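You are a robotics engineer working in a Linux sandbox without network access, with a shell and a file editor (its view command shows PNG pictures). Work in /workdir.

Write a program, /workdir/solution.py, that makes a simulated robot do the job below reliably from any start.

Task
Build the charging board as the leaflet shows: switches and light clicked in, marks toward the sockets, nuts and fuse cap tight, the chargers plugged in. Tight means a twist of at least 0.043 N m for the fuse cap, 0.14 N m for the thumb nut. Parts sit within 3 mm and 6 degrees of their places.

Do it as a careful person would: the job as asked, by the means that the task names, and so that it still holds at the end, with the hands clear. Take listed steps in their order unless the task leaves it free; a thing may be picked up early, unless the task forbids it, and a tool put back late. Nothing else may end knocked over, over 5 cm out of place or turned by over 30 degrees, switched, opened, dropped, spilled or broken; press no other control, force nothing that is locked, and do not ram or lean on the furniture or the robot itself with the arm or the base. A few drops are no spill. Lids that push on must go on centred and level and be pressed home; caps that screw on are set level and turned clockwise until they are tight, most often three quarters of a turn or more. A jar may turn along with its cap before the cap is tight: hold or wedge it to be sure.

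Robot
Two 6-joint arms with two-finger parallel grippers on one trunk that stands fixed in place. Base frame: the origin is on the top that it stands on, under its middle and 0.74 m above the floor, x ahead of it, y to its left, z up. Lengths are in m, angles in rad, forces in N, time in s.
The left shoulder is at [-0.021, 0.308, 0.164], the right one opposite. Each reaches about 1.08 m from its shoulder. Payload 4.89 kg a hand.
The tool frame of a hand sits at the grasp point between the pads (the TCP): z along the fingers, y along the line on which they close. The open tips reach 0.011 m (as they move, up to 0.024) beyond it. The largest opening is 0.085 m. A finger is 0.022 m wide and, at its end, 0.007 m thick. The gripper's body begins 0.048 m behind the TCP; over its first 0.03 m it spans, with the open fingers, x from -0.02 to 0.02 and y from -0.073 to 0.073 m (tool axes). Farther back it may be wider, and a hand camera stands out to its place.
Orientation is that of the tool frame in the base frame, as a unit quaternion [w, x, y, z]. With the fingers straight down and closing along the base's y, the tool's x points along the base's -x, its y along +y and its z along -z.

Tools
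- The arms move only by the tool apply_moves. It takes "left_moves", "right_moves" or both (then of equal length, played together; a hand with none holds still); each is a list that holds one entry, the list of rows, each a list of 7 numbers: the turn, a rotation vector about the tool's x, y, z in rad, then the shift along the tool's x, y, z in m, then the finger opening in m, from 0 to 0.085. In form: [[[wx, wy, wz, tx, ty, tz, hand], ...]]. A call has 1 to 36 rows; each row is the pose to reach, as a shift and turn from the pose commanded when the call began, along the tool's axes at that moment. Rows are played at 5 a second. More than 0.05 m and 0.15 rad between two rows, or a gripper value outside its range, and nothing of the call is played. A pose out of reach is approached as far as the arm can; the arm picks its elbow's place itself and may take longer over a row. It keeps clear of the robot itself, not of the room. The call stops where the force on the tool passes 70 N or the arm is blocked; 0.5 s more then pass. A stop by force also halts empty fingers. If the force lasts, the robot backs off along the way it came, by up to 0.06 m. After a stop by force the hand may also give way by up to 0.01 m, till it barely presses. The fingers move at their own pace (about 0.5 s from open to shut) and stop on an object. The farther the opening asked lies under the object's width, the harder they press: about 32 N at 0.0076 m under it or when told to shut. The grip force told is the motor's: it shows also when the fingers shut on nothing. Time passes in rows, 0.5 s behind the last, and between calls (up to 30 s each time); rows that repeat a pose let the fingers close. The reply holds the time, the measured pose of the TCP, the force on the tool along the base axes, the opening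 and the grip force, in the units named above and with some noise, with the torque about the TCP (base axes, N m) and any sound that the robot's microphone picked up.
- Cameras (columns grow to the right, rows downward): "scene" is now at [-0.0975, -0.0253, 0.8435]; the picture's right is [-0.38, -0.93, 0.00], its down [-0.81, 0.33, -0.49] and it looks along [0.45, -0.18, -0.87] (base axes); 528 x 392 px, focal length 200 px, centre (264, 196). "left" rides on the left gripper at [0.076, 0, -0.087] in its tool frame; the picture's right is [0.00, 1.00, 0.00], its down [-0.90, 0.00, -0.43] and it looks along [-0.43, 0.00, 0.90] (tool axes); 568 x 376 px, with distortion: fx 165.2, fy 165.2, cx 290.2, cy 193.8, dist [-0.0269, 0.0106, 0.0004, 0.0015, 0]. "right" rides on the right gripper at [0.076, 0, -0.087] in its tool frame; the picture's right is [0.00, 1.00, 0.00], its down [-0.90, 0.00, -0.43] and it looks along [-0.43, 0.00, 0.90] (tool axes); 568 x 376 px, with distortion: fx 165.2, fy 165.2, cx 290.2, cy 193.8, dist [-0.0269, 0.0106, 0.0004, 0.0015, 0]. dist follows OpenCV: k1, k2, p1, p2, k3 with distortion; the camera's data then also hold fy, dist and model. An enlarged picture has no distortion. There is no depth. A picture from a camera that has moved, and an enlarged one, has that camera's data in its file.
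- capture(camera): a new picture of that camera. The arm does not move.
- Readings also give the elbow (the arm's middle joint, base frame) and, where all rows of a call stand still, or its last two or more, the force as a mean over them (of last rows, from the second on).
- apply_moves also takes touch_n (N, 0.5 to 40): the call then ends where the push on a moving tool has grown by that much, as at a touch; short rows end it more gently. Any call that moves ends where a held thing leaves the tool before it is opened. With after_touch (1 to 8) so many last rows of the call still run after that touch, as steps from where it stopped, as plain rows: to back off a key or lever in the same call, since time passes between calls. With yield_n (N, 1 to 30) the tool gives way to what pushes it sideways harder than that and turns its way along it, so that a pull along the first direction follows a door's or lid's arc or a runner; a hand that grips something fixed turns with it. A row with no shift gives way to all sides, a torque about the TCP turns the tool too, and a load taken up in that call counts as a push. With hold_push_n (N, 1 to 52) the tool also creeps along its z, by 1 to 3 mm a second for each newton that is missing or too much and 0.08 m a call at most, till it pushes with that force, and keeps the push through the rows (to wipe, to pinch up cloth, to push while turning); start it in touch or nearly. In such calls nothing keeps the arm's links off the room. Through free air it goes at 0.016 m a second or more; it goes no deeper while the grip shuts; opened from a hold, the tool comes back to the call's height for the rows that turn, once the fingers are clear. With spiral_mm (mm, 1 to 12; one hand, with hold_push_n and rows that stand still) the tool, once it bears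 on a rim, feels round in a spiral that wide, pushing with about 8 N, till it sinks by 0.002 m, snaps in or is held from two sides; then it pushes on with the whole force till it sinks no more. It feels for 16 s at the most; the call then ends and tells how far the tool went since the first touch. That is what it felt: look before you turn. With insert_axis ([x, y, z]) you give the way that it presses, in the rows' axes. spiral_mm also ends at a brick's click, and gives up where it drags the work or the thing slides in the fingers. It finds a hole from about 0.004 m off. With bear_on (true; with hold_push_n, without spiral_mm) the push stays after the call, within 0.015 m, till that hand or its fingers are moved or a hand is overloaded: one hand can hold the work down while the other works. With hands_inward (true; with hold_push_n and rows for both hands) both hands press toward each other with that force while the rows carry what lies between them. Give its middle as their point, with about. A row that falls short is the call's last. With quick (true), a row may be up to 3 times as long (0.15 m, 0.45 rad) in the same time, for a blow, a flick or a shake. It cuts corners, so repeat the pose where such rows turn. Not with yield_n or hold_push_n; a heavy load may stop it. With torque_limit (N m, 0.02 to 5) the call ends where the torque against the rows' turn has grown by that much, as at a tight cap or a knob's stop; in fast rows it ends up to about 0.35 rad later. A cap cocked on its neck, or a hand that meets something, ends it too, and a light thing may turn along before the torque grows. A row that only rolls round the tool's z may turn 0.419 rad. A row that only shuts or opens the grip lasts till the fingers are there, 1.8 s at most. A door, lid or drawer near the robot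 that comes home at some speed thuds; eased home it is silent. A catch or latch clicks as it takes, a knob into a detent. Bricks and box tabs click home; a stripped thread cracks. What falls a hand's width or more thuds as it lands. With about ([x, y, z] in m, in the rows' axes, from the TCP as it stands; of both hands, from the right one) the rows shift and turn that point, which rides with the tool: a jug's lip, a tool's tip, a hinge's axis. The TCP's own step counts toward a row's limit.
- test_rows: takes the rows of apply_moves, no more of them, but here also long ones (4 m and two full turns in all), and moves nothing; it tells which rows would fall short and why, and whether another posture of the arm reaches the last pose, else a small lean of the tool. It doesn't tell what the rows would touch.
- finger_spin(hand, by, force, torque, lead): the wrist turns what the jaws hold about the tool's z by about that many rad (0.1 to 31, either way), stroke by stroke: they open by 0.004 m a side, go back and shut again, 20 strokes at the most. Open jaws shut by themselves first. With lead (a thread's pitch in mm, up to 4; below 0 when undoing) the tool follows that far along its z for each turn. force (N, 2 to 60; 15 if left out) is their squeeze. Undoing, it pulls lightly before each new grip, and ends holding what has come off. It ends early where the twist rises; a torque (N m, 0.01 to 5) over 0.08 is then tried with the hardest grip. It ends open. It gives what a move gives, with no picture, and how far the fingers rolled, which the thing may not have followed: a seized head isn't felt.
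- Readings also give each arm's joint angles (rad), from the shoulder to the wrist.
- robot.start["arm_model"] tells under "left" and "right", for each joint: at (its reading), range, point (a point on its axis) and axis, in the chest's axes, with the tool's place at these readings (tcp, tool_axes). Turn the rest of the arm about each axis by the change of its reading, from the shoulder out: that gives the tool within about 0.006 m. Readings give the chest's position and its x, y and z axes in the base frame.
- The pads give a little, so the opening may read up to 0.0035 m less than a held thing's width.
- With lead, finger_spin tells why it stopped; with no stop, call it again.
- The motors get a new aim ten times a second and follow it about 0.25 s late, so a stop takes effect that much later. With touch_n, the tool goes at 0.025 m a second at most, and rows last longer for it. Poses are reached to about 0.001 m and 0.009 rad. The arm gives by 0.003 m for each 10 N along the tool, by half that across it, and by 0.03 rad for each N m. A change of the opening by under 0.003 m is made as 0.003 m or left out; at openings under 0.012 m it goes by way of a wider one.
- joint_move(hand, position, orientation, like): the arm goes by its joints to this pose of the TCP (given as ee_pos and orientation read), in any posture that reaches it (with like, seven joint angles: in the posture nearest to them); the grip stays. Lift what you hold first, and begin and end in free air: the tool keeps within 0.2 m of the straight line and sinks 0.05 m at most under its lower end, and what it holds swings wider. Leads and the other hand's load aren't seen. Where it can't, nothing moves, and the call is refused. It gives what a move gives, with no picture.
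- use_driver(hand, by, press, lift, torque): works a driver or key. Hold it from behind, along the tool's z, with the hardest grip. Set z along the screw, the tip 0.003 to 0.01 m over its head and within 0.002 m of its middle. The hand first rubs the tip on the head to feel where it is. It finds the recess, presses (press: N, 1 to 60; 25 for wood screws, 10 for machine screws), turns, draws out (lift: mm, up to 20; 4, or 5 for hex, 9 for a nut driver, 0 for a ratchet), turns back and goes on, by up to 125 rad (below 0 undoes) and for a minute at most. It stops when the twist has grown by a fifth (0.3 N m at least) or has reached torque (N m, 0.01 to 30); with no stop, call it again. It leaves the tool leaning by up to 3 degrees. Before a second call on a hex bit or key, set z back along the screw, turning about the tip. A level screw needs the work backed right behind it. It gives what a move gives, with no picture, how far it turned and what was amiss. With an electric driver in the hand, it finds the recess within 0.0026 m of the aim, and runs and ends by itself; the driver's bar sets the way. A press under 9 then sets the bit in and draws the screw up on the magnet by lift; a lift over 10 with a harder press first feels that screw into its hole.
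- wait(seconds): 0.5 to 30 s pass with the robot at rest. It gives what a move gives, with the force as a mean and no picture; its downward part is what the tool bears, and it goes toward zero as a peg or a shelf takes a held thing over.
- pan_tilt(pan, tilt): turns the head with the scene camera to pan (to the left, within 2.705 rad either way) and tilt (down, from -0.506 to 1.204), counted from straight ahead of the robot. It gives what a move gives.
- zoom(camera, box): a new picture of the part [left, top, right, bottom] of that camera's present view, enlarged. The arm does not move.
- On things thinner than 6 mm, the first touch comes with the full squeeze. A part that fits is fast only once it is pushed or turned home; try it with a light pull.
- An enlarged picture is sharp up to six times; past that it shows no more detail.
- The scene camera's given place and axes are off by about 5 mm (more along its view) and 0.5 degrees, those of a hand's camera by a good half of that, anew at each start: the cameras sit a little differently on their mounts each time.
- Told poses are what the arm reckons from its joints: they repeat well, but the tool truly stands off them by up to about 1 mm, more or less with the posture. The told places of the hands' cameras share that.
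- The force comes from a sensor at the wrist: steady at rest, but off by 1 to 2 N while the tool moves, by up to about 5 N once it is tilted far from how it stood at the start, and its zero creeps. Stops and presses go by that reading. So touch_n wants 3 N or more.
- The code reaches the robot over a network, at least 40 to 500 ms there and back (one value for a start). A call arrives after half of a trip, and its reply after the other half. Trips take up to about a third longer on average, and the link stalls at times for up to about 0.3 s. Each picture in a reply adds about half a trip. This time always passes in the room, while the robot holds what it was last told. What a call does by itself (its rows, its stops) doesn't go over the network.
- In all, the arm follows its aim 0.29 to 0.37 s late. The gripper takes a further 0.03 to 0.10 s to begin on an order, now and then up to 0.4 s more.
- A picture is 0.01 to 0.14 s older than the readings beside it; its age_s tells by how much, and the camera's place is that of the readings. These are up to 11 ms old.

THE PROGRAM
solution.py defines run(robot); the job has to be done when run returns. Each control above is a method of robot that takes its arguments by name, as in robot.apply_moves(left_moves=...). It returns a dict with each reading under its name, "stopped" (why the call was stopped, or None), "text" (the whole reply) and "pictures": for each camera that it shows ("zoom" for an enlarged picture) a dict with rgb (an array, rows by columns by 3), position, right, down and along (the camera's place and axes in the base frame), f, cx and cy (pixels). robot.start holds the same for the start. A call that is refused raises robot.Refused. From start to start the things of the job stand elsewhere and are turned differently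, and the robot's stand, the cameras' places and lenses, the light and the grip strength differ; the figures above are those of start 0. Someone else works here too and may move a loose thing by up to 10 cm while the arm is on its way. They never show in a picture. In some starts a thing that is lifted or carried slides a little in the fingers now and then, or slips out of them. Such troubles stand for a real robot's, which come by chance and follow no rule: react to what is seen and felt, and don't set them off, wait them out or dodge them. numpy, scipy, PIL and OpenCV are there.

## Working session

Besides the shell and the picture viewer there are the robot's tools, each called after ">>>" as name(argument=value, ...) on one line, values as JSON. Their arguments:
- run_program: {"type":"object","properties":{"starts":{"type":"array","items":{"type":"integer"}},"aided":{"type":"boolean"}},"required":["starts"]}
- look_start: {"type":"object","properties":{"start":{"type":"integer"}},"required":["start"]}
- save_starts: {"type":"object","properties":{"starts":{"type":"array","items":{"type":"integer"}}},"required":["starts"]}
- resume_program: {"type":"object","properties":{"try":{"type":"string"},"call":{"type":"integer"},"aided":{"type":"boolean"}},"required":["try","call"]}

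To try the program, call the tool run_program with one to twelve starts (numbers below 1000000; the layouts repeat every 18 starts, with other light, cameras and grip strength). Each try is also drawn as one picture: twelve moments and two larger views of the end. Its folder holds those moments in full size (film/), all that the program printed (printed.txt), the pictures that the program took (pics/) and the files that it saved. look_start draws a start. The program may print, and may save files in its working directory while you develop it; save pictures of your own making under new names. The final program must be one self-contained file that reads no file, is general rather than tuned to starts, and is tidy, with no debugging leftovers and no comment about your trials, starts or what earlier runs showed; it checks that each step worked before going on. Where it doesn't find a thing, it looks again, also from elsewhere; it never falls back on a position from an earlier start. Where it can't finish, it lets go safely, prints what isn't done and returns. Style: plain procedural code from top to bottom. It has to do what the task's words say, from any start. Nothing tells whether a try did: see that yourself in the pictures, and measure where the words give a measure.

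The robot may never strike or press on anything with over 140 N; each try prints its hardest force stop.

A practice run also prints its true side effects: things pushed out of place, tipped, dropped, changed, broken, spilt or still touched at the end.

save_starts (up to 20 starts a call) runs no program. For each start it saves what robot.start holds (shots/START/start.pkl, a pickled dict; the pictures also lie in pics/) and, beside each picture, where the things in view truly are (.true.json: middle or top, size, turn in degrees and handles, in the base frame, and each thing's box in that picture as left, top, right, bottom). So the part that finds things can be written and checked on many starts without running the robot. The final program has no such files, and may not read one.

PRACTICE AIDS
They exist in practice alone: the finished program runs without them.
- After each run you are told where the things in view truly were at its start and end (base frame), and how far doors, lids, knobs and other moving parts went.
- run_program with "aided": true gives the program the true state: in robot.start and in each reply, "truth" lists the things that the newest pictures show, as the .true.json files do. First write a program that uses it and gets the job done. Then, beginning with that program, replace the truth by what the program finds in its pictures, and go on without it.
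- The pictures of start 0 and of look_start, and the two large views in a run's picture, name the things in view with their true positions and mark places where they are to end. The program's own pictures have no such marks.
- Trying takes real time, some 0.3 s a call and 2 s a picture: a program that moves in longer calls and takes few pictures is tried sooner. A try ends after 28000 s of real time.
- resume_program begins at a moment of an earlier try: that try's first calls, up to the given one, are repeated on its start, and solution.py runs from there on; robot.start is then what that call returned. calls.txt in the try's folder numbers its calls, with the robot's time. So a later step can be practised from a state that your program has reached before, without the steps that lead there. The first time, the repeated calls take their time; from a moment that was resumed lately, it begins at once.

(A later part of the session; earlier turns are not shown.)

```bash
cd /workdir; cat src/40_arm.py src/45_motion.py
```

```text
# ---------------------------------------------------------------- the arms and what they must keep clear of
# A posture is (heading, reach, height, pitch, bend, roll): the first joint, the TCP's place in the arm's plane,
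# the wrist's pitch in that plane, and the last two joints. The left arm is the mirror image of the right one.

HANDS = ("left", "right")
MIRROR = {"left": np.array([1.0, -1, 1]), "right": np.ones(3)}
FOOT = np.array([0.06, -0.42, 0.0])
SHOULDER = FOOT + 0.164 * EZ
UPPER, FORE, OFFSET, WRIST, TOOL = 0.425, 0.392, 0.134, 0.1, 0.2421
WIDEST = 0.085
PACE = np.array([2.4, 4.5, 4.5, 1.4, 1.4, 1.4])
MAST = [(shift(0, 0, 0.02), np.array([0.051, 0.051, 0.02]), 0.051),
        (shift(0, 0, 0.06), np.array([0.045, 0.035, 0.03]), 0.02),
        (shift(-0.028, 0, 0.097), np.array([0.096, 0.026, 0.011]), 0.0),
        (shift(-0.087, 0, 0.45) @ spin(EY, -0.204), np.array([0.02, 0.02, 0.36]), 0.02),
        (shift(-0.14, 0, 0.85), np.array([0.1, 0.1, 0.08]), 0.1)]
MAST += [(pose(FOOT * MIRROR[hand] + 0.02 * EZ), np.array([0.077, 0.077, 0.02]), 0.077) for hand in HANDS]


def other(hand):
    return HANDS[hand == "left"]


def tip_reach(opening):
    """How far the finger tips stand beyond the TCP."""
    return np.sqrt(0.0575 ** 2 - (opening / 2 - 0.0055) ** 2) - 0.033


def postures(hand, tools):
    """The postures that give these tool poses."""
    tools = np.reshape(tools, (-1, 4, 4))
    place, x, z = (tools[:, :3, k] * MIRROR[hand] for k in (3, 0, 2))
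    wrist = place - TOOL * z - FOOT
    spread = np.maximum(np.hypot(wrist[:, 0], wrist[:, 1]), OFFSET)
    heading = (np.arctan2(wrist[:, 1], wrist[:, 0]) - np.arcsin(OFFSET / spread) + PI) % (2 * PI) - PI
    out = np.stack([np.cos(heading), np.sin(heading), 0 * heading], axis=1)
    pitch = np.arctan2(-np.sum(z * out, axis=1), -z[:, 2])
    bend = np.arccos(np.clip(np.sum(z * np.cross(EZ, out), axis=1), -1, 1))
    zero = np.outer(np.sin(pitch), EZ) - np.cos(pitch)[:, None] * out
    roll = np.arctan2(np.sum(x * np.cross(z, zero), axis=1), np.sum(x * zero, axis=1))
    return np.stack([heading, np.sum((place - FOOT) * out, axis=1), place[:, 2], pitch, bend, roll], axis=1)


def arm(hand, postures_):
    """For each posture: the tool's pose, the links as capsules (start, end, radius), and whether the joints allow it."""
    heading, reach, height, pitch, bend, roll = np.reshape(postures_, (-1, 6)).T[:, :, None]
    out = np.cos(heading) * EX + np.sin(heading) * EY
    side = np.cross(EZ, out)
    ahead = np.cos(pitch) * out - np.sin(pitch) * EZ
    z = np.cos(bend) * side - np.sin(bend) * (np.sin(pitch) * out + np.cos(pitch) * EZ)
    x = -np.cos(roll) * ahead - np.sin(roll) * np.cross(z, ahead)
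    place = FOOT + reach * out + (OFFSET + TOOL * np.cos(bend)) * side + height * EZ
    wrist = place - TOOL * z
    knee = wrist - WRIST * ahead - OFFSET * side
    far, high = np.sum((knee - SHOULDER) * out, axis=1, keepdims=True), (knee - SHOULDER)[:, 2:]
    fold = np.arccos(np.clip((far ** 2 + high ** 2 - UPPER ** 2 - FORE ** 2) / (2 * UPPER * FORE), -1, 1))
    lift = np.arctan2(far, high) - np.arctan2(FORE * np.sin(fold), UPPER + FORE * np.cos(fold))
    elbow = SHOULDER + UPPER * (np.sin(lift) * out + np.cos(lift) * EZ)
    joints = np.hstack([heading, lift, fold, lift + fold - pitch, bend, roll, far + WRIST * np.cos(pitch)])
    allowed = np.all((joints > (-2.92, -1.6, 0.25, -1.1, 0.35, -3.02, 0.07)) & (joints < (2.92, 1.9, 2.72, 4.7, 2.8, 3.02, 2)), axis=1)
    links = [(FOOT + 0 * out, SHOULDER + 0.02 * EZ + 0 * out, 0.064),
             (SHOULDER + 0.04 * side, SHOULDER + 0.158 * side, 0.062),
             (SHOULDER + 0.138 * side, elbow + 0.138 * side, 0.052),
             (elbow + 0.02 * side, elbow + 0.15 * side, 0.062),
             (elbow + 0.007 * side, knee + 0.007 * side, 0.042),
             (knee - 0.013 * side, knee + 0.127 * side, 0.042),
             (wrist - 0.11 * ahead, wrist + 0.01 * ahead, 0.042),
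             (wrist - 0.02 * z, wrist + 0.1 * z, 0.042)]
    mirror = MIRROR[hand]
    x, z = x * mirror, z * mirror
    tools = np.tile(np.eye(4), (len(x), 1, 1))
    tools[:, :3] = np.stack([x, np.cross(z, x), z, place * mirror], axis=2)
    return tools, [(a * mirror, b * mirror, radius) for a, b, radius in links], allowed


def effort(a, b):
    """About how many seconds an arm needs between postures."""
    return np.linalg.norm((a - b) * PACE, axis=-1)


def hand_balls(opening):
    """The gripper as balls (x, y, z, radius) in the tool frame."""
    tip, y = tip_reach(opening), opening / 2
    lever = np.array([0.057 + 0.1 * opening, -0.062 - 0.29 * opening])
    knuckle = np.array([y + 0.025, tip - 0.048])
    finger = [(x, y + 0.0035, tip - z, 0.0035) for x in (-0.0075, -0.0025, 0.0025, 0.0075) for z in (0.0035, 0.009, 0.016, 0.024, 0.032)]
    finger += [(x, y + d, tip, 0.0) for x in (-0.011, 0.011) for d in (0, 0.007)]
    finger += [(x, y + 0.009, tip - z, 0.004) for x in (-0.004, 0.004) for z in (0.01, 0.018, 0.027)]
    finger += [(x, y + 0.01, tip - 0.044, 0.009) for x in (-0.009, 0.009)]
    finger += [(x, 0.5 * y + 0.011, 0.5 * tip - 0.061, 0.009) for x in (-0.012, 0.012)]
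    finger += [(x, *(knuckle + (lever - knuckle) * k), 0.0085) for x in (-0.007, 0.007) for k in (0, 0.33, 0.67, 1)]
    finger += [(0, 0.012, -0.067, 0.02), (0, 0.024, -0.085, 0.021)]
    body = [(0, 0, -0.122, 0.041), (0.026, 0, -0.108, 0.013), (0.082, 0, -0.098, 0.021), (0.055, 0, -0.112, 0.012),
            (-0.041, 0, -0.095, 0.022), (-0.041, 0, -0.112, 0.022)]
    return np.vstack([finger, np.array(finger) * (1, -1, 1, 1), body])


def load_balls(kind, grip):
    """A held thing as balls in the tool frame; grip is its pose in that frame."""
    balls = []
    for frame, half, _ in MODELS[kind]["boxes"]:
        radius = min(half.min(), 0.004)
        step = 0.02 if kind in LARGE else 0.014
        axes = [np.linspace(radius - h, h - radius, int(2 * (h - radius) / step) + 2) for h in half]
        points = np.unique(np.stack(np.meshgrid(*axes), axis=-1).reshape(-1, 3), axis=0)
        balls += [(*point, radius) for point in carry(grip @ frame, points)]
    return np.array(balls)


def boxes_of(things):
    """Boxes (frame, half size, corner radius) round these things."""
    return [(thing["T"] @ frame, half, corner) for thing in things for frame, half, corner in MODELS[thing["kind"]]["boxes"]]


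def all_but(*skipped):
    return [thing for thing in state["things"] if not any(thing is o for o in skipped)]


def box_gaps(balls, boxes, within=0.04):
    """For each set of balls (set, ball, 4), its least gap to the boxes, up to within."""
    gaps = np.full(len(balls), within)
    if not len(boxes) or not len(balls):
        return gaps
    frames, halves = np.array([box[0] for box in boxes]), np.array([box[1] for box in boxes])
    extents = np.einsum("nij,nj->ni", np.abs(frames[:, :3, :3]), halves) + within
    lows, highs = frames[:, :3, 3] - extents, frames[:, :3, 3] + extents
    low, high = balls[..., :3] - balls[..., 3:], balls[..., :3] + balls[..., 3:]
    near = np.all((low.min(1)[:, None] < highs) & (high.max(1)[:, None] > lows), axis=2)
    for k in np.flatnonzero(near.any(0)):
        sets = np.flatnonzero(near[:, k])
        i, j = np.nonzero(low[sets, :, 2] < highs[k, 2])
        chosen, corner = balls[sets[i], j], boxes[k][2]
        q = np.abs((chosen[:, :3] - frames[k, :3, 3]) @ frames[k, :3, :3]) - halves[k] + (corner, corner, 0)
        flat = np.hypot(np.maximum(q[:, 0], 0), np.maximum(q[:, 1], 0)) + np.minimum(q[:, :2].max(1), 0) - corner
        gap = np.hypot(np.maximum(flat, 0), np.maximum(q[:, 2], 0)) + np.minimum(np.maximum(flat, q[:, 2]), 0)
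        np.minimum.at(gaps, sets[i], gap - chosen[:, 3])
    return gaps


def capsule_gaps(balls, capsules):
    """For each set of balls, its least gap to the capsules (one for all sets, or one for each)."""
    gaps = np.full(max([len(balls)] + [len(a) for a, _, _ in capsules]), np.inf)
    for a, b, radius in capsules:
        axis, offset = (b - a)[:, None], balls[..., :3] - a[:, None]
        along = np.clip(np.sum(offset * axis, axis=2) / np.sum(axis * axis, axis=2), 0, 1)
        gaps = np.minimum(gaps, (np.linalg.norm(offset - along[..., None] * axis, axis=2) - balls[..., 3]).min(1) - radius)
    return gaps


def placed(tools, balls):
    """Balls of the tool frame, for each tool pose."""
    points = np.einsum("nij,kj->nki", tools[:, :3, :3], balls[:, :3]) + tools[:, None, :3, 3]
    return np.concatenate([points, np.broadcast_to(balls[None, :, 3:], (*points.shape[:2], 1))], axis=2)


def link_balls(links):
    balls = []
    for a, b, radius in links:
        for k in np.linspace(0, 1, int(np.linalg.norm(b[0] - a[0]) / (0.7 * radius)) + 2):
            balls.append(np.hstack([a + (b - a) * k, np.full((len(a), 1), radius)]))
    return np.stack(balls, axis=1)


def whole_arm(hand, postures_):
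    """An arm with its empty hand, as capsules."""
    tools, links, _ = arm(hand, postures_)
    ends = [((0, 0, -0.1), (0, 0, -0.03), 0.045), ((0, -0.05, -0.06), (0, 0.05, -0.06), 0.045),
            ((0, -0.04, -0.005), (0, 0.04, -0.005), 0.03), ((-0.04, 0, -0.1), (0.08, 0, -0.1), 0.028)]
    return links + [(tools[:, :3] @ (*a, 1), tools[:, :3] @ (*b, 1), radius) for a, b, radius in ends]


def slack(hand, postures_, gripper, boxes, beside, margin, load=None, rest_margin=0.0):
    """By how much each posture keeps more than the needed room; below zero it is not to be taken.

    The gripper's balls keep margin from the table and the boxes, and those of a load keep rest_margin.
    Everything keeps a fixed room from the wall, the mast, its own arm and the capsules beside,
    and away from postures that the robot has turned down.
    """
    postures_ = np.reshape(postures_, (-1, 6))
    result = np.full(len(postures_), -1.0)
    allowed = np.flatnonzero(arm(hand, postures_)[2])
    for first in range(0, len(allowed), 300):
        chosen = allowed[first:first + 300]
        tools, links, _ = arm(hand, postures_[chosen])
        fingers, upper, lower = placed(tools, gripper), link_balls(links[1:4]), link_balls(links[4:])
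        limbs = np.concatenate([upper, lower], axis=1)
        gaps = [box_gaps(fingers, boxes) - margin, (fingers[..., 2] - fingers[..., 3]).min(1) - margin,
                box_gaps(limbs, boxes) - max(margin, 0.012), (limbs[..., 2] - limbs[..., 3]).min(1) - 0.012]
        if load is not None:
            carried = placed(tools, load)
            gaps += [box_gaps(carried, boxes) - rest_margin, (carried[..., 2] - carried[..., 3]).min(1) - rest_margin]
            fingers = np.concatenate([fingers, carried], axis=1)
        everything = np.concatenate([fingers, limbs], axis=1)
        gaps += [box_gaps(everything, state["room"]) - 0.02, box_gaps(fingers, MAST) - 0.004, box_gaps(limbs, MAST) - 0.018,
                 capsule_gaps(everything, beside) - 0.025, capsule_gaps(lower, links[:2]) - 0.034,
                 capsule_gaps(link_balls(links[6:]), links[2:3]) - 0.034, capsule_gaps(fingers, links[:3]) - 0.027,
                 capsule_gaps(fingers, links[4:6]) - 0.02]
        gaps += [0.1 * (effort(postures_[chosen], barred) - 0.12) for barred in state["barred"][hand]]
        result[chosen] = np.min(gaps, axis=0)
    return result


# ---------------------------------------------------------------- moving

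CRUISE = 0.072
ROOM = 0.012


def note_reply(reply):
    """Keep the newest readings, and move what the hands hold along with them."""
    state["reply"] = {**state["reply"], "stopped": None, **reply}
    for hand in HANDS:
        if hand + "_ee_pos" in reply:
            w, x, y, z = reply[hand + "_orientation"]
            note_tool(hand, pose(reply[hand + "_ee_pos"], Rotation.from_quat([x, y, z, w]).as_matrix()))
    return state["reply"]


def note_tool(hand, T):
    state["tool"][hand] = T
    if hand in state["held"]:
        state["held"][hand]["T"] = T @ state["held"][hand]["grip"]


def call(control, **arguments):
    return note_reply(getattr(state["robot"], control)(**arguments))


def tool(hand):
    return state["tool"][hand]


def posture(hand):
    return postures(hand, tool(hand))[0]


def gap(hand):
    """The measured opening of the fingers."""
    return float(np.clip(state["reply"][hand + "_opening"], 0, WIDEST))


def raised(T, height):
    return shift(0, 0, height) @ T


def line(A, B, step=0.02, swing=0.1):
    """Poses on the straight way from A to B."""
    change = np.concatenate([B[:3, 3] - A[:3, 3], turn_vector(B @ inverse(A))])
    count = int(max(np.linalg.norm(change[:3]) / step, np.linalg.norm(change[3:]) / swing)) + 1
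    return [nudged(A, change * (k + 1) / count) for k in range(count)]


def rows_to(hand, tools):
    """Rows for these poses; their turns run on past a half turn without a jump."""
    rows = [np.zeros(7)]
    for step in inverse(tool(hand)) @ np.array(tools):
        short = turn_vector(step)
        long = short * (1 - 2 * PI / max(np.linalg.norm(short), 1e-9))
        nearer = min((short, long), key=lambda vector: np.linalg.norm(vector - rows[-1][:3]))
        rows.append(np.array([*nearer, *step[:3, 3], state["opening"][hand]]))
    return np.array(rows[1:])


def play(hand, tools, opening=None, **options):
    """Lead the tool through these poses; gives why it was stopped, or None."""
    if opening is not None:
        state["opening"][hand] = float(np.clip(opening, 0, WIDEST))
    stopped = None
    while len(tools) and not stopped:
        tools = line(tool(hand), tools[0], 0.047, 0.14) + tools[1:]
        rows = rows_to(hand, tools[:36])
        jumps = np.flatnonzero(np.linalg.norm(np.diff(rows[:, :3], axis=0), axis=1) > 0.148)
        rows = rows[:jumps[0] + 1] if len(jumps) else rows
        stopped = call("apply_moves", **{hand + "_moves": [rows.tolist()]}, **options)["stopped"]
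        if not options and apart(tool(hand), tools[len(rows) - 1])[0] > 0.015:
            stopped = stopped or "it fell short"
        tools = tools[len(rows):]
    return stopped


def accepted(hand, tools):
    """Ask the robot whether it can lead the tool through these poses, and bar a posture that it turns down."""
    tools = tools[::-len(tools) // 36][::-1]
    found = re.search(r"\(row (\d+)", call("test_rows", **{hand + "_moves": [rows_to(hand, tools).tolist()]})["text"])
    if found:
        state["barred"][hand].append(postures(hand, tools[int(found[1]) - 1])[0])
    return not found


def set_fingers(hand, opening):
    """Open or shut the fingers where they stand."""
    play(hand, [tool(hand)], opening)


def stump(hand):
    """The part of an arm that cannot get out of the way, as capsules."""
    return arm(hand, np.zeros(6))[1][:1]


def transit_slack(hand, postures_, gripper, load, boxes, beside):
    """Like slack, for postures on the way: these keep more room, and the hand stays above loose things."""
    balls = gripper if load is None else np.vstack([gripper, load])
    tools = arm(hand, postures_)[0]
    lowest = (tools[:, 2, :3] @ balls[:, :3].T + tools[:, 2, 3:] - balls[:, 3]).min(1)
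    return np.minimum(slack(hand, postures_, gripper, boxes, beside, ROOM, load, ROOM), lowest - state["cruise"])


def between(a, b, step=0.05):
    """Postures on the straight way from a to b."""
    count = int(np.abs((b - a) * PACE).max() / step) + 1
    return a + (b - a) * np.arange(1, count + 1)[:, None] / count


def find_way(start, goal, room):
    """The corners of a short way between two postures on which room(postures) is not negative, or None."""
    def free(a, b):
        way = between(a, b)
        needed = cramped * np.clip(1.5 - np.abs((way - start) * PACE).max(1) / 0.4, 0, 1.05)
        return all(np.all(room(way[::-stride]) >= needed[::-stride]) for stride in (6, 1))

    cramped = min(room(start)[0], 0)
    if free(start, goal):
        return [start, goal]
    random = np.random.default_rng(0)
    for spread in (0.3, 1.0, 2.0):
        nodes = start + (goal - start) * np.clip(random.uniform(-0.3, 1.3, (400, 1)), 0, 1)
        nodes += random.normal(size=(400, 6)) * spread * (0.3, 0.15, 0, 0.3, 0.3, 0.5) * random.uniform(size=(400, 1))
        nodes[:, 2] += random.uniform(0, 0.15 + 0.15 * spread, 400)
        nodes = np.vstack([start, goal, nodes[room(nodes) > 0.005][:100]])
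        costs = effort(nodes[:, None], nodes) + 0.2
        checked = set()
        for _ in range(250):
            lengths, before = dijkstra(costs, indices=0, return_predecessors=True)
            if np.isinf(lengths[1]):
                break
            way = [1]
            while way[0]:
                way.insert(0, before[way[0]])
            for leg in zip(way, way[1:]):
                if leg not in checked and not free(*nodes[list(leg)]):
                    costs[leg] = costs[leg[::-1]] = np.inf
                    break
                checked.add(leg)
            else:
                return list(nodes[way])
    return None


def way_rows(hand, corners):
    """Tool poses along a way, as far apart as rows may be, with a rest at each corner."""
    rows = []
    for a, b in zip(corners, corners[1:]):
        tools = arm(hand, np.vstack([a, between(a, b, 0.02)]))[0]
        steps = [max(np.array(apart(A, B)) / (0.044, 0.13)) for A, B in zip(tools, tools[1:])]
        covered = np.concatenate([[0], np.cumsum(steps)])
        shares = np.interp(np.linspace(0, covered[-1], int(covered[-1]) + 2)[1:], covered, np.linspace(0, 1, len(covered)))
        leg = list(arm(hand, a + (b - a) * shares[:, None])[0])
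        rows += leg + leg[-1:]
    return rows


def rise(hand, low, room):
    """The lowest pose straight above low from which the hand can travel."""
    tops = [raised(low, height) for height in np.arange(0, 0.25, 0.01)]
    gaps = room(postures(hand, tops))
    return tops[np.argmax(np.minimum(gaps, 0.002))]


def perches(hand):
    """Postures in which an idle arm can wait, the nearest first."""
    now = posture(hand)
    grid = np.array([(heading, reach, height, 0, PI / 2, np.clip(now[5], -2.8, 2.8)) for heading in np.arange(-2.8, 2.81, 0.2)
                     for reach in (0.25, 0.4, 0.55, 0.7) for height in (0.35, 0.5)])
    grid = grid[slack(hand, grid, hand_balls(WIDEST), boxes_of(state["things"]), whole_arm(other(hand), posture(other(hand))), 0.03) > 0]
    return grid[np.argsort(effort(grid, now))]


def make_room(hand, tools):
    """Move this arm, if need be, out of the way of the other one, which is to pass through these poses."""
    swept = link_balls(whole_arm(other(hand), postures(other(hand), tools))).reshape(1, -1, 4)
    if capsule_gaps(swept, whole_arm(hand, posture(hand))[1:])[0] > 0.035:
        return True
    choices = perches(hand)
    gaps = capsule_gaps(swept, whole_arm(hand, choices)[1:])
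    order = np.argsort(effort(choices, posture(hand)) + 80 * np.maximum(0.1 - gaps, 0))
    return any(perch(hand, choices[k]) for k in order[gaps[order] > 0.025][:6])


def back_off(hand):
    """Draw an arm away from the other one's side."""
    choices = perches(hand)
    away = arm(hand, choices)[0][:, 1, 3] * -MIRROR[hand][1]
    any(perch(hand, choices[k]) for k in np.argsort(effort(choices, posture(hand)) + 30 * np.maximum(0.35 - away, 0))[:6])


def route(hand, goal, beside):
    """Tool poses from here straight up and across, to the lowest pose over goal that is fit for travel; or None."""
    load = state["held"].get(hand)
    gripper = hand_balls(gap(hand) if load else max(gap(hand), state["opening"][hand]))
    balls, boxes = load and load_balls(load["kind"], load["grip"]), boxes_of(all_but(load))

    def room(postures_):
        return transit_slack(hand, postures_, gripper, balls, boxes, beside)

    here = tool(hand)
    first, last = rise(hand, here, room), rise(hand, goal, room)
    corners = find_way(*postures(hand, [first, last]), room)
    if corners is None:
        return None
    up = line(here, first) + [first] if apart(here, first)[0] > 0.002 else []
    return up + way_rows(hand, corners)


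def follow(hand, tools, opening=None):
    stopped = play(hand, tools, opening)
    distance, angle = apart(tool(hand), tools[-1])
    if stopped or distance > 0.01 or angle > 0.06:
        raise RuntimeError(f"the {hand} arm did not arrive: {stopped or 'it fell short'}")


def perch(hand, goal):
    """Move an idle arm to a posture, round the other arm as it stands; tells whether there was a way."""
    tools = route(hand, arm(hand, goal)[0][0], whole_arm(other(hand), posture(other(hand))))
    if not tools or not accepted(hand, tools):
        return False
    follow(hand, tools)
    return True


def travel(hand, goal):
    """Bring the tool over goal; the other arm makes room for that, and for the way down."""
    for _ in range(5):
        tools = route(hand, goal, stump(other(hand)))
        if tools is None:
            break
        if not make_room(other(hand), tools + [goal]):
            back_off(hand)
        elif accepted(hand, tools):
            state["busy"] = hand
            return follow(hand, tools)
    state["barred"][hand].append(postures(hand, goal)[0])
    raise RuntimeError(f"the {hand} arm finds no way")


def lower(hand, goal, touch=5.0):
    """Go level till over goal, then gently down to it or to a touch; gives how far above it the tool ended."""
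    over = raised(goal, max(tool(hand)[2, 3] - goal[2, 3], 0))
    play(hand, line(tool(hand), over) + line(over, goal) + [goal], touch_n=touch)
    return tool(hand)[2, 3] - goal[2, 3]


def lift(hand, height):
    follow(hand, line(tool(hand), raised(tool(hand), height)))
```

```bash
cd /workdir; cat src/50_vision.py src/55_finding.py
```

```text
# ---------------------------------------------------------------- pictures

POLE = [(np.array([a]), np.array([b]), radius) for a, b, radius in (
    ((0, 0, 0.01), (0, 0, 0.04), 0.056), ((-0.105, 0, 0.097), (0.045, 0, 0.097), 0.033), ((-0.015, 0, 0.1), (-0.14, 0, 0.7), 0.025))]


def told_view(raw):
    """The camera's pose as the robot tells it."""
    axes = np.stack([raw["right"], raw["down"], raw["along"]], axis=1)
    return pose(raw["position"], Rotation.from_matrix(axes).as_matrix())


def view(picture):
    """The camera's true pose, as far as it is known."""
    return picture["told"] @ state["mount"][picture["camera"]]


def project(picture, points):
    """Pixel places of points."""
    v = carry(inverse(view(picture)), points)
    return v[..., :2] / np.maximum(v[..., 2:], 1e-3) * picture["f"] + picture["centre"]


def unproject(picture, pixels, height=0.0):
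    """The points at that height that these pixels show."""
    T = view(picture)
    flat = (np.asarray(pixels) - picture["centre"]) / picture["f"]
    rays = flat @ T[:3, :2].T + T[:3, 2]
    return T[:3, 3] + rays * (height - T[2, 3]) / np.minimum(rays[..., 2:], -0.02)


def robot_depth(picture):
    """For each pixel, how far off it shows the robot itself; far where it does not."""
    balls = [link_balls(POLE)[0]] + [np.column_stack([drum(60, y, (120, 18)), np.full(24, 0.024)]) for y in (-420, 420)]
    for hand in HANDS:
        balls += [link_balls(arm(hand, posture(hand))[1])[0] + (0, 0, 0, 0.012),
                  placed(tool(hand)[None], hand_balls(gap(hand)))[0] + (0, 0, 0, 0.0007 if hand == picture["camera"] else 0.012)]
    balls = np.vstack(balls)
    v = carry(inverse(view(picture)), balls[:, :3])
    reach = np.linalg.norm(v, axis=1)
    depth = np.full(picture["rgb"].shape[:2], 9, np.float32)
    for k in np.argsort(-reach):
        if v[k, 2] > balls[k, 3] + 0.002:
            axis = v[k] / reach[k]
            across = np.cross(axis, EY) / np.linalg.norm(np.cross(axis, EY))
            ring = drum(0, 0, (2000 * balls[k, 3] * reach[k] / np.sqrt(reach[k] ** 2 - balls[k, 3] ** 2), 0))
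            rim = carry(view(picture), v[k] + ring[:, :2] @ [across, np.cross(axis, across)])
            cv2.fillConvexPoly(depth, np.clip(project(picture, rim), -9999, 9999).round().astype(np.int32), float(reach[k]))
    return depth


def prepare(camera, raw):
    """A camera's picture with what the matching needs."""
    picture = {"camera": camera, "told": told_view(raw), "rgb": raw["rgb"], "f": raw["f"],
               "centre": np.array([raw["cx"], raw["cy"]]) - 0.5,
               "root": cv2.GaussianBlur(np.sqrt(raw["rgb"].astype(np.float32)), (0, 0), 0.9)}
    picture["robot"] = robot_depth(picture)
    return picture


def take(hand, points):
    """A picture from a hand's camera, enlarged to show these points."""
    raw = state["robot"].start["pictures"][hand]
    size = np.array(raw["rgb"].shape[1::-1])
    v = carry(inverse(tool(hand) @ state["eye"][hand]), points)
    flat = np.clip(v[:, :2] / np.maximum(v[:, 2:], 0.01), -2, 2)
    pixels = flat * (1 + raw["dist"][0] * np.minimum(np.sum(flat ** 2, axis=1, keepdims=True), 1)) * raw["f"] + (raw["cx"], raw["cy"])
    pixels = np.clip(pixels, 0, size)
    half = size / 2 * np.clip(np.max((np.ptp(pixels, axis=0) + 8) / size), 1 / 6, 0.9)
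    middle = np.clip((pixels.min(0) + pixels.max(0)) / 2, half, size - half)
    box = np.concatenate([middle - half, middle + half]).round().astype(int).tolist()
    raw = call("zoom", camera=hand, box=box)["pictures"]["zoom"]
    note_tool(hand, told_view(raw) @ inverse(state["eye"][hand]))
    return prepare(hand, raw)


def middle_of(thing):
    return carry(thing["T"], MODELS[thing["kind"]]["middle"])


def outline(thing, margin=0.0):
    """Points round a thing."""
    points = carry(thing["T"], MODELS[thing["kind"]]["hull"])
    return (points[:, None] + margin * np.array([EX, -EX, EY, -EY])).reshape(-1, 3) if margin else points


def meet(thing, eye, ways):
    """For rays from eye along these ways: how far off each first meets the thing, and the colour there."""
    model, local, rays = MODELS[thing["kind"]], carry(inverse(thing["T"]), eye), ways @ thing["T"][:3, :3]
    distances, colours = np.full(len(ways), np.inf), np.full(len(ways), GREY)
    for planes, colour, (middle, radius) in zip(model["planes"], model["colours"], model["bounds"]):
        near = np.flatnonzero((middle - local) @ (middle - local) - (rays @ (middle - local)) ** 2 < radius ** 2)
        if not len(near):
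            continue
        heights = planes[:, :3] @ local + planes[:, 3]
        closing = -(planes[:, :3] / np.where(np.abs(heights) < 1e-9, 1e-9, heights)[:, None]) @ rays[near].T
        enter, leave = closing[heights > 0].min(0, initial=1e9), closing[heights <= 0].max(0, initial=1e-9)
        hit = (enter > leave) & (enter * np.minimum(distances[near], 1e6) > 1)
        near = near[hit]
        distances[near], colours[near] = 1 / enter[hit], colour
        if colour == BLACK and hit.any():
            faces = planes[heights > 0][closing[heights > 0][:, hit].argmin(0), :3]
            colours[near[faces @ thing["T"][2, :3] > 0.95]] = GLOSS
        if colour == WINDOW:
            through = local[2] + rays[near, 2] / leave[hit] < FILM * MM
            distances[near], colours[near] = np.where(through, 1e3, 1 / leave[hit]), np.where(through, WINDOW, WALL)
    return distances, colours


def cast(things, eye, targets):
    """For rays from eye through targets: where each first meets a thing, as a share of the way, and the colour there."""
    nearest, colours = np.full(len(targets), np.inf), np.full(len(targets), GREY)
    reach = np.linalg.norm(targets - eye, axis=1)
    ways = (targets - eye) / reach[:, None]
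    for thing in things:
        towards = middle_of(thing) - eye
        aimed = np.flatnonzero(towards @ towards - np.maximum(ways @ towards, 0) ** 2 < MODELS[thing["kind"]]["radius"] ** 2)
        if len(aimed):
            distances, seen = meet(thing, eye, ways[aimed])
            first = distances < nearest[aimed]
            nearest[aimed[first]], colours[aimed[first]] = distances[first], seen[first]
    return nearest / reach, colours


# ---------------------------------------------------------------- fitting things to the edges in pictures

def parts_on(thing):
    return [part for part in state["things"] if part.get("on") is thing]


def visible_edges(picture, thing, others, most=600):
    """The edge samples in view of a thing and of what is fitted to it.

    Gives points and tangents in the thing's frame, and the colour step that is due across each.
    """
    pieces = []
    for part in [thing] + parts_on(thing):
        points, tangents, step = own_edges(picture, part, others, most if part is thing or part["kind"] in LARGE else most // 6)
        frame = inverse(thing["T"]) @ part["T"]
        pieces.append((carry(frame, points), tangents @ frame[:3, :3].T, step))
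    return [np.vstack(piece) for piece in zip(*pieces)]


def own_edges(picture, thing, others, most):
    eye, T = view(picture)[:3, 3], thing["T"]
    edges = MODELS[thing["kind"]]["edges"]
    front = [np.sum((edges[:, :3] - carry(inverse(T), eye)) * edges[:, k:k + 3], axis=1) < 0 for k in (6, 9)]
    edges = edges[(front[0] != front[1]) | (front[0] & (edges[:, 12] > 0))]
    pixels = project(picture, carry(T, edges[:, :3])).round().astype(int)
    inside = np.all((pixels > 4) & (pixels < np.array(picture["rgb"].shape[1::-1]) - 5), axis=1)
    edges, pixels = edges[inside], pixels[inside]
    edges = edges[picture["robot"][pixels[:, 1], pixels[:, 0]] > np.linalg.norm(carry(T, edges[:, :3]) - eye, axis=1)]
    edges = edges[np.linspace(0, len(edges) - 1, min(most, len(edges))).astype(int)]
    points = carry(T, edges[:, :3])
    across = np.cross(points - eye, edges[:, 3:6] @ T[:3, :3].T)
    reach, lengths = np.linalg.norm(points - eye, axis=1), np.linalg.norm(across, axis=1)
    across *= (np.maximum(0.4 * MM, 0.8 * reach / picture["f"]) / np.maximum(lengths, 1e-9))[:, None]
    others = [o for o in others if o is not thing]
    depth, colours = (a.reshape(3, -1) for a in cast([thing] + others, eye, np.vstack([points, points + across, points - across])))
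    beside = cast(others, eye, np.vstack([points + 3 * across, points - 3 * across]))[0].reshape(2, -1).min(0)
    keep = ((1 - depth[0]) * reach < 0.6 * MM) & ((1 - beside) * reach < 4 * MM) & (lengths > 0.25 * reach)
    step = np.sqrt(PALETTE[colours[1]]) - np.sqrt(PALETTE[colours[2]])
    return edges[keep, :3], edges[keep, 3:6], step[keep]


def find_edges(picture, T, edges, reach):
    """For each edge sample: its normal in the picture, the offset along it to the best edge within reach pixels, and its strength."""
    points, tangents, step = edges
    pixels = project(picture, carry(T, points))
    along = project(picture, carry(T, points + 1e-4 * tangents)) - pixels
    normals = along[:, ::-1] * (-1, 1) / np.maximum(np.linalg.norm(along, axis=1, keepdims=True), 1e-9)
    offsets = np.arange(-reach - 1, reach + 1.01, 0.5)
    spots = (pixels + offsets[:, None, None] * normals).astype(np.float32)
    profile = cv2.remap(picture["root"], spots[..., 0], spots[..., 1], cv2.INTER_LINEAR, borderMode=cv2.BORDER_REPLICATE)
    change, size = profile[2:] - profile[:-2], np.linalg.norm(step, axis=1)
    signed, plain = np.sum(change * step, axis=2) / np.maximum(size, 1e-6), np.linalg.norm(change, axis=2)
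    strength = np.where(size > 1.5, np.maximum(signed, 0.3 * plain), 0.6 * plain)
    peak = (strength[1:-1] >= strength[:-2]) & (strength[1:-1] > strength[2:])
    merit = np.sqrt(strength[1:-1]) * peak * np.exp(-(offsets[2:-2, None] / reach) ** 2)
    best, n = merit.argmax(0) + 1, np.arange(len(pixels))
    a, b, c = strength[best - 1, n], strength[best, n], strength[best + 1, n]
    fine = np.clip(0.25 * (a - c) / np.minimum(a - 2 * b + c, -1e-9), -0.25, 0.25)
    return normals, offsets[best + 1] + fine, b * (merit.max(0) > 0)


def edge_terms(picture, thing, edges, reach):
    """The offsets to the picture's edges, their weights, and how they answer to a shift and turn of the thing."""
    normals, offsets, strength = find_edges(picture, thing["T"], edges, reach)
    T, points = view(picture), carry(thing["T"], edges[0])
    v = carry(inverse(T), points)
    slope = np.column_stack([normals, -np.sum(normals * v[:, :2], axis=1) / v[:, 2]]) * picture["f"] / v[:, 2:] @ T[:3, :3].T
    weights = np.minimum(strength / 0.35, 1) * (strength > 0.06) / (1 + (offsets / (0.25 * reach)) ** 2) ** 2 / 4
    of_thing = np.hstack([slope, np.cross(points - thing["T"][:3, 3], slope)])
    of_camera = -np.hstack([slope @ T[:3, :3], np.cross(points - T[:3, 3], slope) @ T[:3, :3]])
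    return offsets, weights, of_thing, of_camera


def flat(slide=0.01, swing=0.2):
    """The freedom of a thing that rests on a level top: each row is a likely shift and turn."""
    return np.diag([slide, slide, 0, 0, 0, swing])[[0, 1, 5]]


def fit(pictures, loose, error, others, mount=0.0):
    """Move things, given as (thing, freedom), till their edges lie on those of the pictures.

    They may be off by error to begin with. With mount, the pictures' camera is set right too.
    """
    bounds = np.cumsum([6 + 3 * len(pictures)] + [len(freedom) for _, freedom in loose])
    total = np.zeros(bounds[-1])
    play_of_mount, wobble = mount * np.array([1, 1, 1, 2, 2, 2]), 0.1 * mount
    for turn_ in range(9):
        normal, pull = np.eye(len(total)), -total
        if turn_ % 3 == 0:
            edges = [[visible_edges(picture, thing, others) for thing, _ in loose] for picture in pictures]
        for i, picture in enumerate(pictures):
            for k, (thing, freedom) in enumerate(loose):
                if len(edges[i][k][0]) < 6:
                    continue
                scale = picture["f"] / np.linalg.norm(thing["T"][:3, 3] - view(picture)[:3, 3])
                reach = np.ceil(np.clip(1.5 * error * scale * 0.65 ** turn_, 2, 40))
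                offsets, weights, of_thing, of_camera = edge_terms(picture, thing, edges[i][k], reach)
                terms = np.hstack([of_camera * play_of_mount, of_camera[:, :3] * wobble, of_thing @ freedom.T])
                which = np.r_[:6, 6 + 3 * i:9 + 3 * i, bounds[k]:bounds[k + 1]]
                normal[np.ix_(which, which)] += terms.T @ (terms * weights[:, None])
                pull[which] += terms.T @ (weights * offsets)
        change = np.linalg.solve(normal, pull)
        total += change
        poses = [nudged(thing["T"], change[bounds[k]:bounds[k + 1]] @ freedom) for k, (thing, freedom) in enumerate(loose)]
        for (thing, _), T in zip(loose, poses):
            place(thing, T)
        if mount:
            camera = pictures[0]["camera"]
            state["mount"][camera] = state["mount"][camera] @ nudged(np.eye(4), change[:6] * play_of_mount)
            for i, picture in enumerate(pictures):
                picture["told"] = picture["told"] @ pose(change[6 + 3 * i:9 + 3 * i] * wobble)


def scan(picture, thing, freedom, step, others):
    """Of all poses within the freedom of a thing, about step apart, the one whose edges the picture shows best."""
    points, tangents, due = visible_edges(picture, thing, others, 400)
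    clear = np.linalg.norm(due, axis=1) > 2.5
    if clear.sum() < 12:
        return thing["T"]
    across = np.cross(points - carry(inverse(thing["T"]), view(picture)[:3, 3]), tangents)
    across *= 0.7 * step / np.linalg.norm(across, axis=1, keepdims=True)
    sides = np.stack([points + across, points - across])[:, clear] @ thing["T"][:3, :3].T
    counts = (np.linalg.norm(freedom * np.repeat([1, MODELS[thing["kind"]]["radius"]], 3), axis=1) / step).astype(int)
    changes = np.stack(np.meshgrid(*(np.arange(-n, n + 1) / max(n, 1) for n in counts)), axis=-1).reshape(-1, len(counts)) @ freedom
    scores = []
    for batch in np.array_split(changes, len(changes) // 1000 + 1):
        turns, places = Rotation.from_rotvec(batch[:, 3:]).as_matrix(), thing["T"][:3, 3] + batch[:, None, :3]
        a, b = (pixels_at(picture["root"], project(picture, side @ turns.transpose(0, 2, 1) + places)) for side in sides)
        scores += list(np.clip(np.sum((a - b) * due[clear], axis=2) / np.sum(due[clear] ** 2, axis=1), -0.1, 0.3).mean(1))
    return nudged(thing["T"], changes[np.argmax(scores)])


def in_view(picture, thing):
    """The share of a thing that the picture shows."""
    points = outline(thing)
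    depth = pixels_at(picture["robot"], project(picture, points)[None])[0]
    return np.mean(depth > np.linalg.norm(points - view(picture)[:3, 3], axis=1))


def support(picture, thing, others):
    """The share of a thing's clear edges that the picture bears out; zero if too few are in view."""
    edges = visible_edges(picture, thing, others)
    clear = np.linalg.norm(edges[2], axis=1) > 2.5
    if clear.sum() < 12:
        return 0.0
    scale = picture["f"] / np.linalg.norm(thing["T"][:3, 3] - view(picture)[:3, 3])
< truncated line 273 >
    _, offsets, strength = find_edges(picture, thing["T"], [part[clear] for part in edges], np.ceil(2 * allowed))
    return np.mean((np.abs(offsets) < allowed) & (strength > 0.2))


def place(thing, T):
    """Give a thing a new pose; what is fitted to it goes along."""
    for part in parts_on(thing):
        place(part, T @ inverse(thing["T"]) @ part["T"])
    thing["T"] = T
    for hand, held in state["held"].items():
        if held is thing:
            thing["grip"] = inverse(tool(hand)) @ T


# ---------------------------------------------------------------- finding things by their colours

def tones(rgb, grey):
    """Lightness, warmth and greenness of colours, counted from the table's grey."""
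    r, g, b = np.moveaxis(np.log((np.asarray(rgb, np.float32) + 12) / (np.asarray(grey, np.float32) + 12)), -1, 0)
    return np.stack([(r + g + b) / 3, (r - b) / 2, g - (r + b) / 2], axis=-1)


def pixels_at(image, pixels, outside=0):
    pixels = pixels.astype(np.float32)
    return cv2.remap(image, pixels[..., 0], pixels[..., 1], cv2.INTER_LINEAR, borderValue=outside)


def grid(columns, rows):
    return np.stack(np.meshgrid(columns, rows), axis=-1)


def expected(picture, things, pixels):
    """The colours that these things would give the pixels, and the heights at which they would."""
    eye = view(picture)[:3, 3]
    share, colours = cast(things, eye, unproject(picture, pixels.reshape(-1, 2)))
    return colours.reshape(pixels.shape[:-1]), eye[2] * (1 - np.minimum(share, 1)).reshape(pixels.shape[:-1])


def even_out(picture):
    """Give a picture its tones, freed of the light's strength and colour."""
    height, width = picture["rgb"].shape[:2]
    pixels = grid(np.arange(4, width, 8), np.arange(4, height, 8))
    colours = expected(picture, state["things"], pixels)[0]
    greys = np.log((pixels_at(cv2.blur(picture["rgb"].astype(np.float32), (5, 5)), pixels) + 12) / (PALETTE[colours] + 12))
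    usable = (pixels_at(picture["robot"], pixels) > 8.9) & (inside_table(unproject(picture, pixels)) > 0)
    trust = usable * np.select([colours == GREY, colours == WHITE, colours == BROWN], [1, 0.1, 0.03]) + 1e-6
    x, y = np.moveaxis(pixels / width - 0.5, -1, 0)
    terms = np.stack([1 + 0 * x, x, y, x * x, x * y, y * y], axis=-1)
    field = np.median(greys[trust >= np.sort(trust, axis=None)[-150]], axis=0)
    for tolerance in (0.3, 0.2, 0.15):
        weighted = terms * (trust / (1 + np.sum(((greys - field) / tolerance) ** 2, axis=2)) ** 3)[..., None]
        stiffness = np.diag([0, 1, 1, 1, 1, 1]) * (0.001 * weighted[..., 0].sum() + 0.2)
        field = terms @ np.linalg.solve(np.tensordot(weighted, terms, ((0, 1), (0, 1))) + stiffness, np.tensordot(weighted, greys, ((0, 1), (0, 1))))
    picture["tones"] = tones(picture["rgb"], cv2.resize(np.exp(field) * (PALETTE[GREY] + 12) - 12, (width, height)))


def likeness(seen, close):
    """How well tones answer to each colour of the palette, from 0 down to -4.

    Close to the hand, its shade may darken them more, and black may glint.
    """
    hues, light = tones(PALETTE, PALETTE[GREY])[:, 1:], seen[..., :1]
    darkest, lightest = DARKEST - 0.3 * close, LIGHTEST + 0.4 * close * (np.arange(len(PALETTE)) == BLACK)
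    off = (seen[..., None, 1:] - hues) / (0.03 + 0.25 * np.abs(hues) + 0.03 * np.clip(-light, 0, 2)[..., None])
    return -np.minimum(np.maximum(darkest - light, 0) / 0.28 + (np.maximum(light - lightest, 0) / 0.17) ** 2
                       + np.sum(off ** 2, axis=-1) / 2, 4)


def gains(picture, pixels, step, things, height):
    """At each of these pixels, step apart: how much better each colour would explain it than the things do.

    Also the height at which the things show there, which is infinite where the robot hides the view.
    What is sought is at most of this height.
    """
    if "tones" not in picture:
        even_out(picture)
    fits = likeness(pixels_at(cv2.blur(picture["tones"], (int(step) | 1,) * 2), pixels), picture["camera"] != "scene")
    colours, heights = expected(picture, things, pixels)
    gain = fits - np.take_along_axis(fits, colours[..., None], axis=2)
    gain *= np.where((colours != GREY)[..., None] & (gain > 0), 0.4, 1)
    over_table = np.maximum(inside_table(unproject(picture, pixels)), inside_table(unproject(picture, pixels, height))) > -0.01
    heights[pixels_at(picture["robot"], pixels) < 8.9] = np.inf
    return (np.where(over_table[..., None], gain, -0.5) * (heights < height + 0.02)[..., None]).astype(np.float32), heights


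def grain(image, faint):
    """The direction of an image's edges, as vectors of twice the angle; about one long where the step is over faint."""
    gx, gy = (cv2.Sobel(image, cv2.CV_32F, *order) / 8 for order in ((1, 0), (0, 1)))
    field = np.stack([np.sum(gx * gx - gy * gy, axis=2), np.sum(2 * gx * gy, axis=2)], axis=-1)
    return field / (np.linalg.norm(field, axis=2, keepdims=True) + faint ** 2)


def sharp_edges(picture, pixels, step):
    """The grain of the picture at these pixels, step apart, without the soft edges of shadows."""
    if "grain" not in picture:
        root = picture["root"]
        picture["grain"] = grain(root, 0.2) * np.linalg.norm(grain(root - cv2.GaussianBlur(root, (0, 0), 2), 0.15), axis=2, keepdims=True)
    field = pixels_at(cv2.blur(picture["grain"], (int(2 * step) | 1,) * 2), pixels) * max(step, 1.5) * 0.8
    return np.float32(field / np.maximum(np.linalg.norm(field, axis=2, keepdims=True), 1))


def slid_to(picture, thing, pixel):
    """The thing slid on its level till its middle shows at the pixel."""
    middle = middle_of(thing)
    return dict(thing, T=shift(*unproject(picture, pixel, middle[2]) - middle) @ thing["T"])


def odds(thing):
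    """How likely it is for a thing to rest as it does."""
    kind, up, raised_up = thing["kind"], thing["T"][2, :3], outline(thing)[:, 2].min() > 0.005
    if up[2] > 0.5:
        return (1 if raised_up else 0.4) if kind in CHARGERS else (0.6 if raised_up else 1)
    if up[2] < -0.5:
        return 0.3
    return (1 if kind in LYING and (kind in ROUND or up[0] > 0.5) else 0.7) * (0.6 if raised_up else 1)


def locate(picture, pixel, guesses, span, others, cells=14):
    """The guesses, each slid to where it explains the picture best within span of the pixel; the best comes first.

    A guess's score grows with its gain, its area and the edges that it meets; its fill is the mean gain,
    and seen the share of it that is in view.
    """
    guesses = [slid_to(picture, guess, pixel) for guess in guesses]
    scale = picture["f"] / np.linalg.norm(middle_of(guesses[0]) - view(picture)[:3, 3])
    extents = [np.abs(project(picture, outline(guess)) - pixel).max() for guess in guesses]
    step = max(max(extents) / cells, 1.0)
    play_ = int(span * scale / step + 0.5)
    steps = np.arange(-cells - play_, cells + play_ + 1) * step
    pixels = pixel + grid(steps, steps)
    top = max(outline(guess)[:, 2].max() for guess in guesses)
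    gain, fronts = gains(picture, pixels, step, others, top)
    seen = fronts < top + 0.02
    edges = sharp_edges(picture, pixels, step) * seen[..., None]
    results = []
    for guess, extent in zip(guesses, extents):
        spare = max(cells - int(extent / step) - 1, 0)
        wide, narrow = (slice(k, len(steps) - k) for k in (spare, spare + play_))
        colours, heights = expected(picture, [guess], pixels[narrow, narrow])
        scores = np.zeros((2 * play_ + 1,) * 2, np.float32)
        for colour in set(np.unique(colours)) - {GREY}:
            scores += cv2.matchTemplate(gain[wide, wide, colour], np.float32(colours == colour), cv2.TM_CCORR)
        due = grain(np.sqrt(PALETTE[colours]), 0.5)
        met = cv2.matchTemplate(edges[wide, wide], due, cv2.TM_CCORR)
        owed = cv2.matchTemplate(np.float32(seen[wide, wide]), np.linalg.norm(due, axis=2), cv2.TM_CCORR)
        sharpness = np.maximum(met, 1) ** 2 / (owed + 5)
        row, column = np.unravel_index((np.maximum(scores, 0) * sharpness).argmax(), scores.shape)
        window = np.s_[spare + row:spare + row + len(colours), spare + column:spare + column + len(colours)]
        shown = (colours != GREY) & (heights > fronts[window] - 0.004)
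        total = np.take_along_axis(gain[window], colours[..., None], axis=2)[shown].sum()
        results.append(dict(slid_to(picture, guess, pixel + (np.array([column, row]) - play_) * step),
                            score=max(total + 0.3 * shown.sum(), 0) * sharpness[row, column] * (step / scale) ** 3 * odds(guess),
                            fill=total / max(shown.sum(), 1), seen=shown.sum() / max(np.sum(colours != GREY), 1)))
    return sorted(results, key=lambda result: -result["score"])


def rested(kind, T, top=0.0):
    """The pose T lowered or raised till the thing rests at the height top."""
    return raised(T, top + FEET * (kind == "base") - carry(T, MODELS[kind]["hull"])[:, 2].min())


def guesses_for(kind, top=0.0):
    """The ways in which such a thing may rest on a top of this height."""
    lies = [np.eye(4), spin(EY, PI), spin(EY, -PI / 2), spin(EX, PI / 2), spin(EY, PI / 2), spin(EX, -PI / 2)]
    lies = lies[:(0 if top else 1) if kind in FURNITURE else 3 if kind in ROUND else 6 if kind in CHARGERS else 4]
    lies = [rested(kind, T, top) for T in lies]
    if kind in CHARGERS:
        lies[0] = shift(0, 0, top) if top == RACK_TOP else rested(kind, spin(EX, 0.2), top)
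    yaws = np.linspace(0, 2 * PI, 48 if kind in LARGE else 16, endpoint=False)
    return [{"kind": kind, "T": spin(EZ, yaw) @ T} for T in lies for yaw in (yaws[:1] if kind in ROUND and abs(T[2, 2]) > 0.9 else yaws)]


def twins(thing):
    """The poses in which a thing would show about the same outline."""
    kind, T = thing["kind"], thing["T"]
    if kind in ROUND:
        turns = [np.eye(4), spin(EY, PI)]
    else:
        quarters = (0,) if kind in ("leaflet", "rack", "stand") else (0, 2) if kind in LARGE + ("small switch",) else range(4)
        turns = [spin(EZ, k * PI / 2) for k in quarters]
    about, lowest = pose(MODELS[kind]["boxes"][0][0][:3, 3] if kind in CHARGERS else MODELS[kind]["middle"]), outline(thing)[:, 2].min()
    lowest -= FEET * (kind == "base")
    poses = [T @ about @ change for change in turns]
    if kind in ("base", "cover"):
        poses = [P @ shift(x, 0, 0) for P in poses for x in (0, -0.06, 0.06)]
    if kind in CHARGERS and abs(T[2, 2]) < 0.5:
        poses = [nudged(P, (0, 0, 0, 0, 0, k * PI / 2)) for P in poses for k in range(4)]
    return [rested(kind, P @ inverse(about), lowest) for P in poses]


def pin_down(picture, guesses, error, others):
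    """Fit each guess to the picture's edges, and give the one that the picture bears out best."""
    results = []
    for guess in guesses:
        guess = dict(guess)
        fit([picture], [(guess, flat())], error, others)
        guess.update(locate(picture, project(picture, middle_of(guess)), [guess], 0, others, 30)[0], support=support(picture, guess, others))
        results.append(guess)
    return max(results, key=lambda result: result["score"] * (result["support"] ** 3 + 0.001))


def identify(picture, pixel, guesses, span, others, likely=()):
    """What lies at the pixel, and how, if it is one of the guesses or one of the likely things as it is; else None."""
    short = {}
    for found in locate(picture, pixel, guesses, span, others):
        if found["fill"] > 0.3 and found["seen"] > 0.25:
            short.setdefault((found["kind"], round(found["T"][2, 2]), round(found["T"][2, 3] / 0.015)), found)
    finer = list(likely)
    for found in list(short.values())[:4]:
        near = [dict(found, T=nudged(found["T"], (0, 0, 0, 0, 0, yaw))) for yaw in np.linspace(-0.2, 0.2, 7)]
        finer.append(locate(picture, project(picture, middle_of(found)), near, 0.15 * MODELS[found["kind"]]["radius"], others, 20)[0])
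    if not finer:
        return None
    found = pin_down(picture, finer, 0.08 * MODELS[finer[0]["kind"]]["radius"] + 0.001, others)
    alike = [locate(picture, project(picture, middle_of(twin)), [twin], 0.005, others, 20)[0]
             for twin in (dict(found, T=T) for T in twins(found))]
    found = pin_down(picture, [found] + sorted(alike, key=lambda twin: -twin["score"])[:4], 0.002, others)
    inside = placed(found["T"][None], load_balls(found["kind"], np.eye(4)))
    roomy = box_gaps(inside, boxes_of(others) + MAST)[0] > -0.008 and inside_table(middle_of(found)) > 0.01
    needed = (0.85 if picture["camera"] == "scene" else 0.95) - 0.3 * found["seen"] + 0.4 * max(0.6 - found["fill"], 0)
    return found if roomy and found["support"] > needed else None


def of_kind(kind):
    return [thing for thing in state["things"] if thing["kind"] == kind]


def forget(thing):
    state["things"] = [o for o in all_but(thing) if o.get("on") is not thing]


def discover(picture, kinds, tries):
    """Explain what is new in the picture by such things of these kinds as are missing."""
    size = max(MODELS[kind]["radius"] for kind in kinds)
    step = max(size / 16 * picture["f"] / view(picture)[2, 3], 2)
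    pixels = grid(*(np.arange(0, n, step) for n in picture["rgb"].shape[1::-1]))
    fresh = np.ones(pixels.shape[:2], np.uint8)
    gain = None
    while tries:
        missing = [kind for kind in kinds if len(of_kind(kind)) < COUNTS[kind]]
        if not missing:
            return
        if gain is None:
            gain = gains(picture, pixels, step, state["things"], max(MODELS[kind]["hull"][:, 2].max() for kind in kinds))[0]
        colours = [colour for kind in missing for colour in MODELS[kind]["colours"][:1 if kind in LARGE else None]]
        news = cv2.GaussianBlur(gain[..., colours].max(2, initial=0), (0, 0), 5 if kinds[0] in LARGE else 2) * fresh
        row, column = np.unravel_index(news.argmax(), news.shape)
        if news.max() < 0.5:
            return
        pixel = pixels[row, column]
        guesses = [guess for top in tops_at(picture, pixel) for kind in missing for guess in guesses_for(kind, top)]
        found = identify(picture, pixel, guesses, 0.7 * size, state["things"])
        if found:
            state["things"].append(found)
            gain = None
        else:
            patches = cv2.connectedComponents(np.uint8(news > 0.6 * news.max()))[1]
            fresh[cv2.dilate(np.uint8(patches == patches[row, column]), np.ones((7, 7))) > 0] = 0
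            tries -= 1


def tops_at(picture, pixel):
    """The heights of the tops on which something may rest that shows at this pixel."""
    covered = any("on" in cover for cover in of_kind("cover"))
    tops = [0.0]
    for kind, top in (("base", BASE_TOP + COVER_TOP * covered), ("rack", RACK_TOP), ("cover", COVER_TOP)):
        for thing in of_kind(kind):
            point = carry(inverse(thing["T"]), unproject(picture, pixel, top + 0.015))
            if "on" not in thing and np.all(np.abs(point[:2]) < MODELS[kind]["hull"][:, :2].max(0) + 0.015):
                tops.append(top)
    return tops
```

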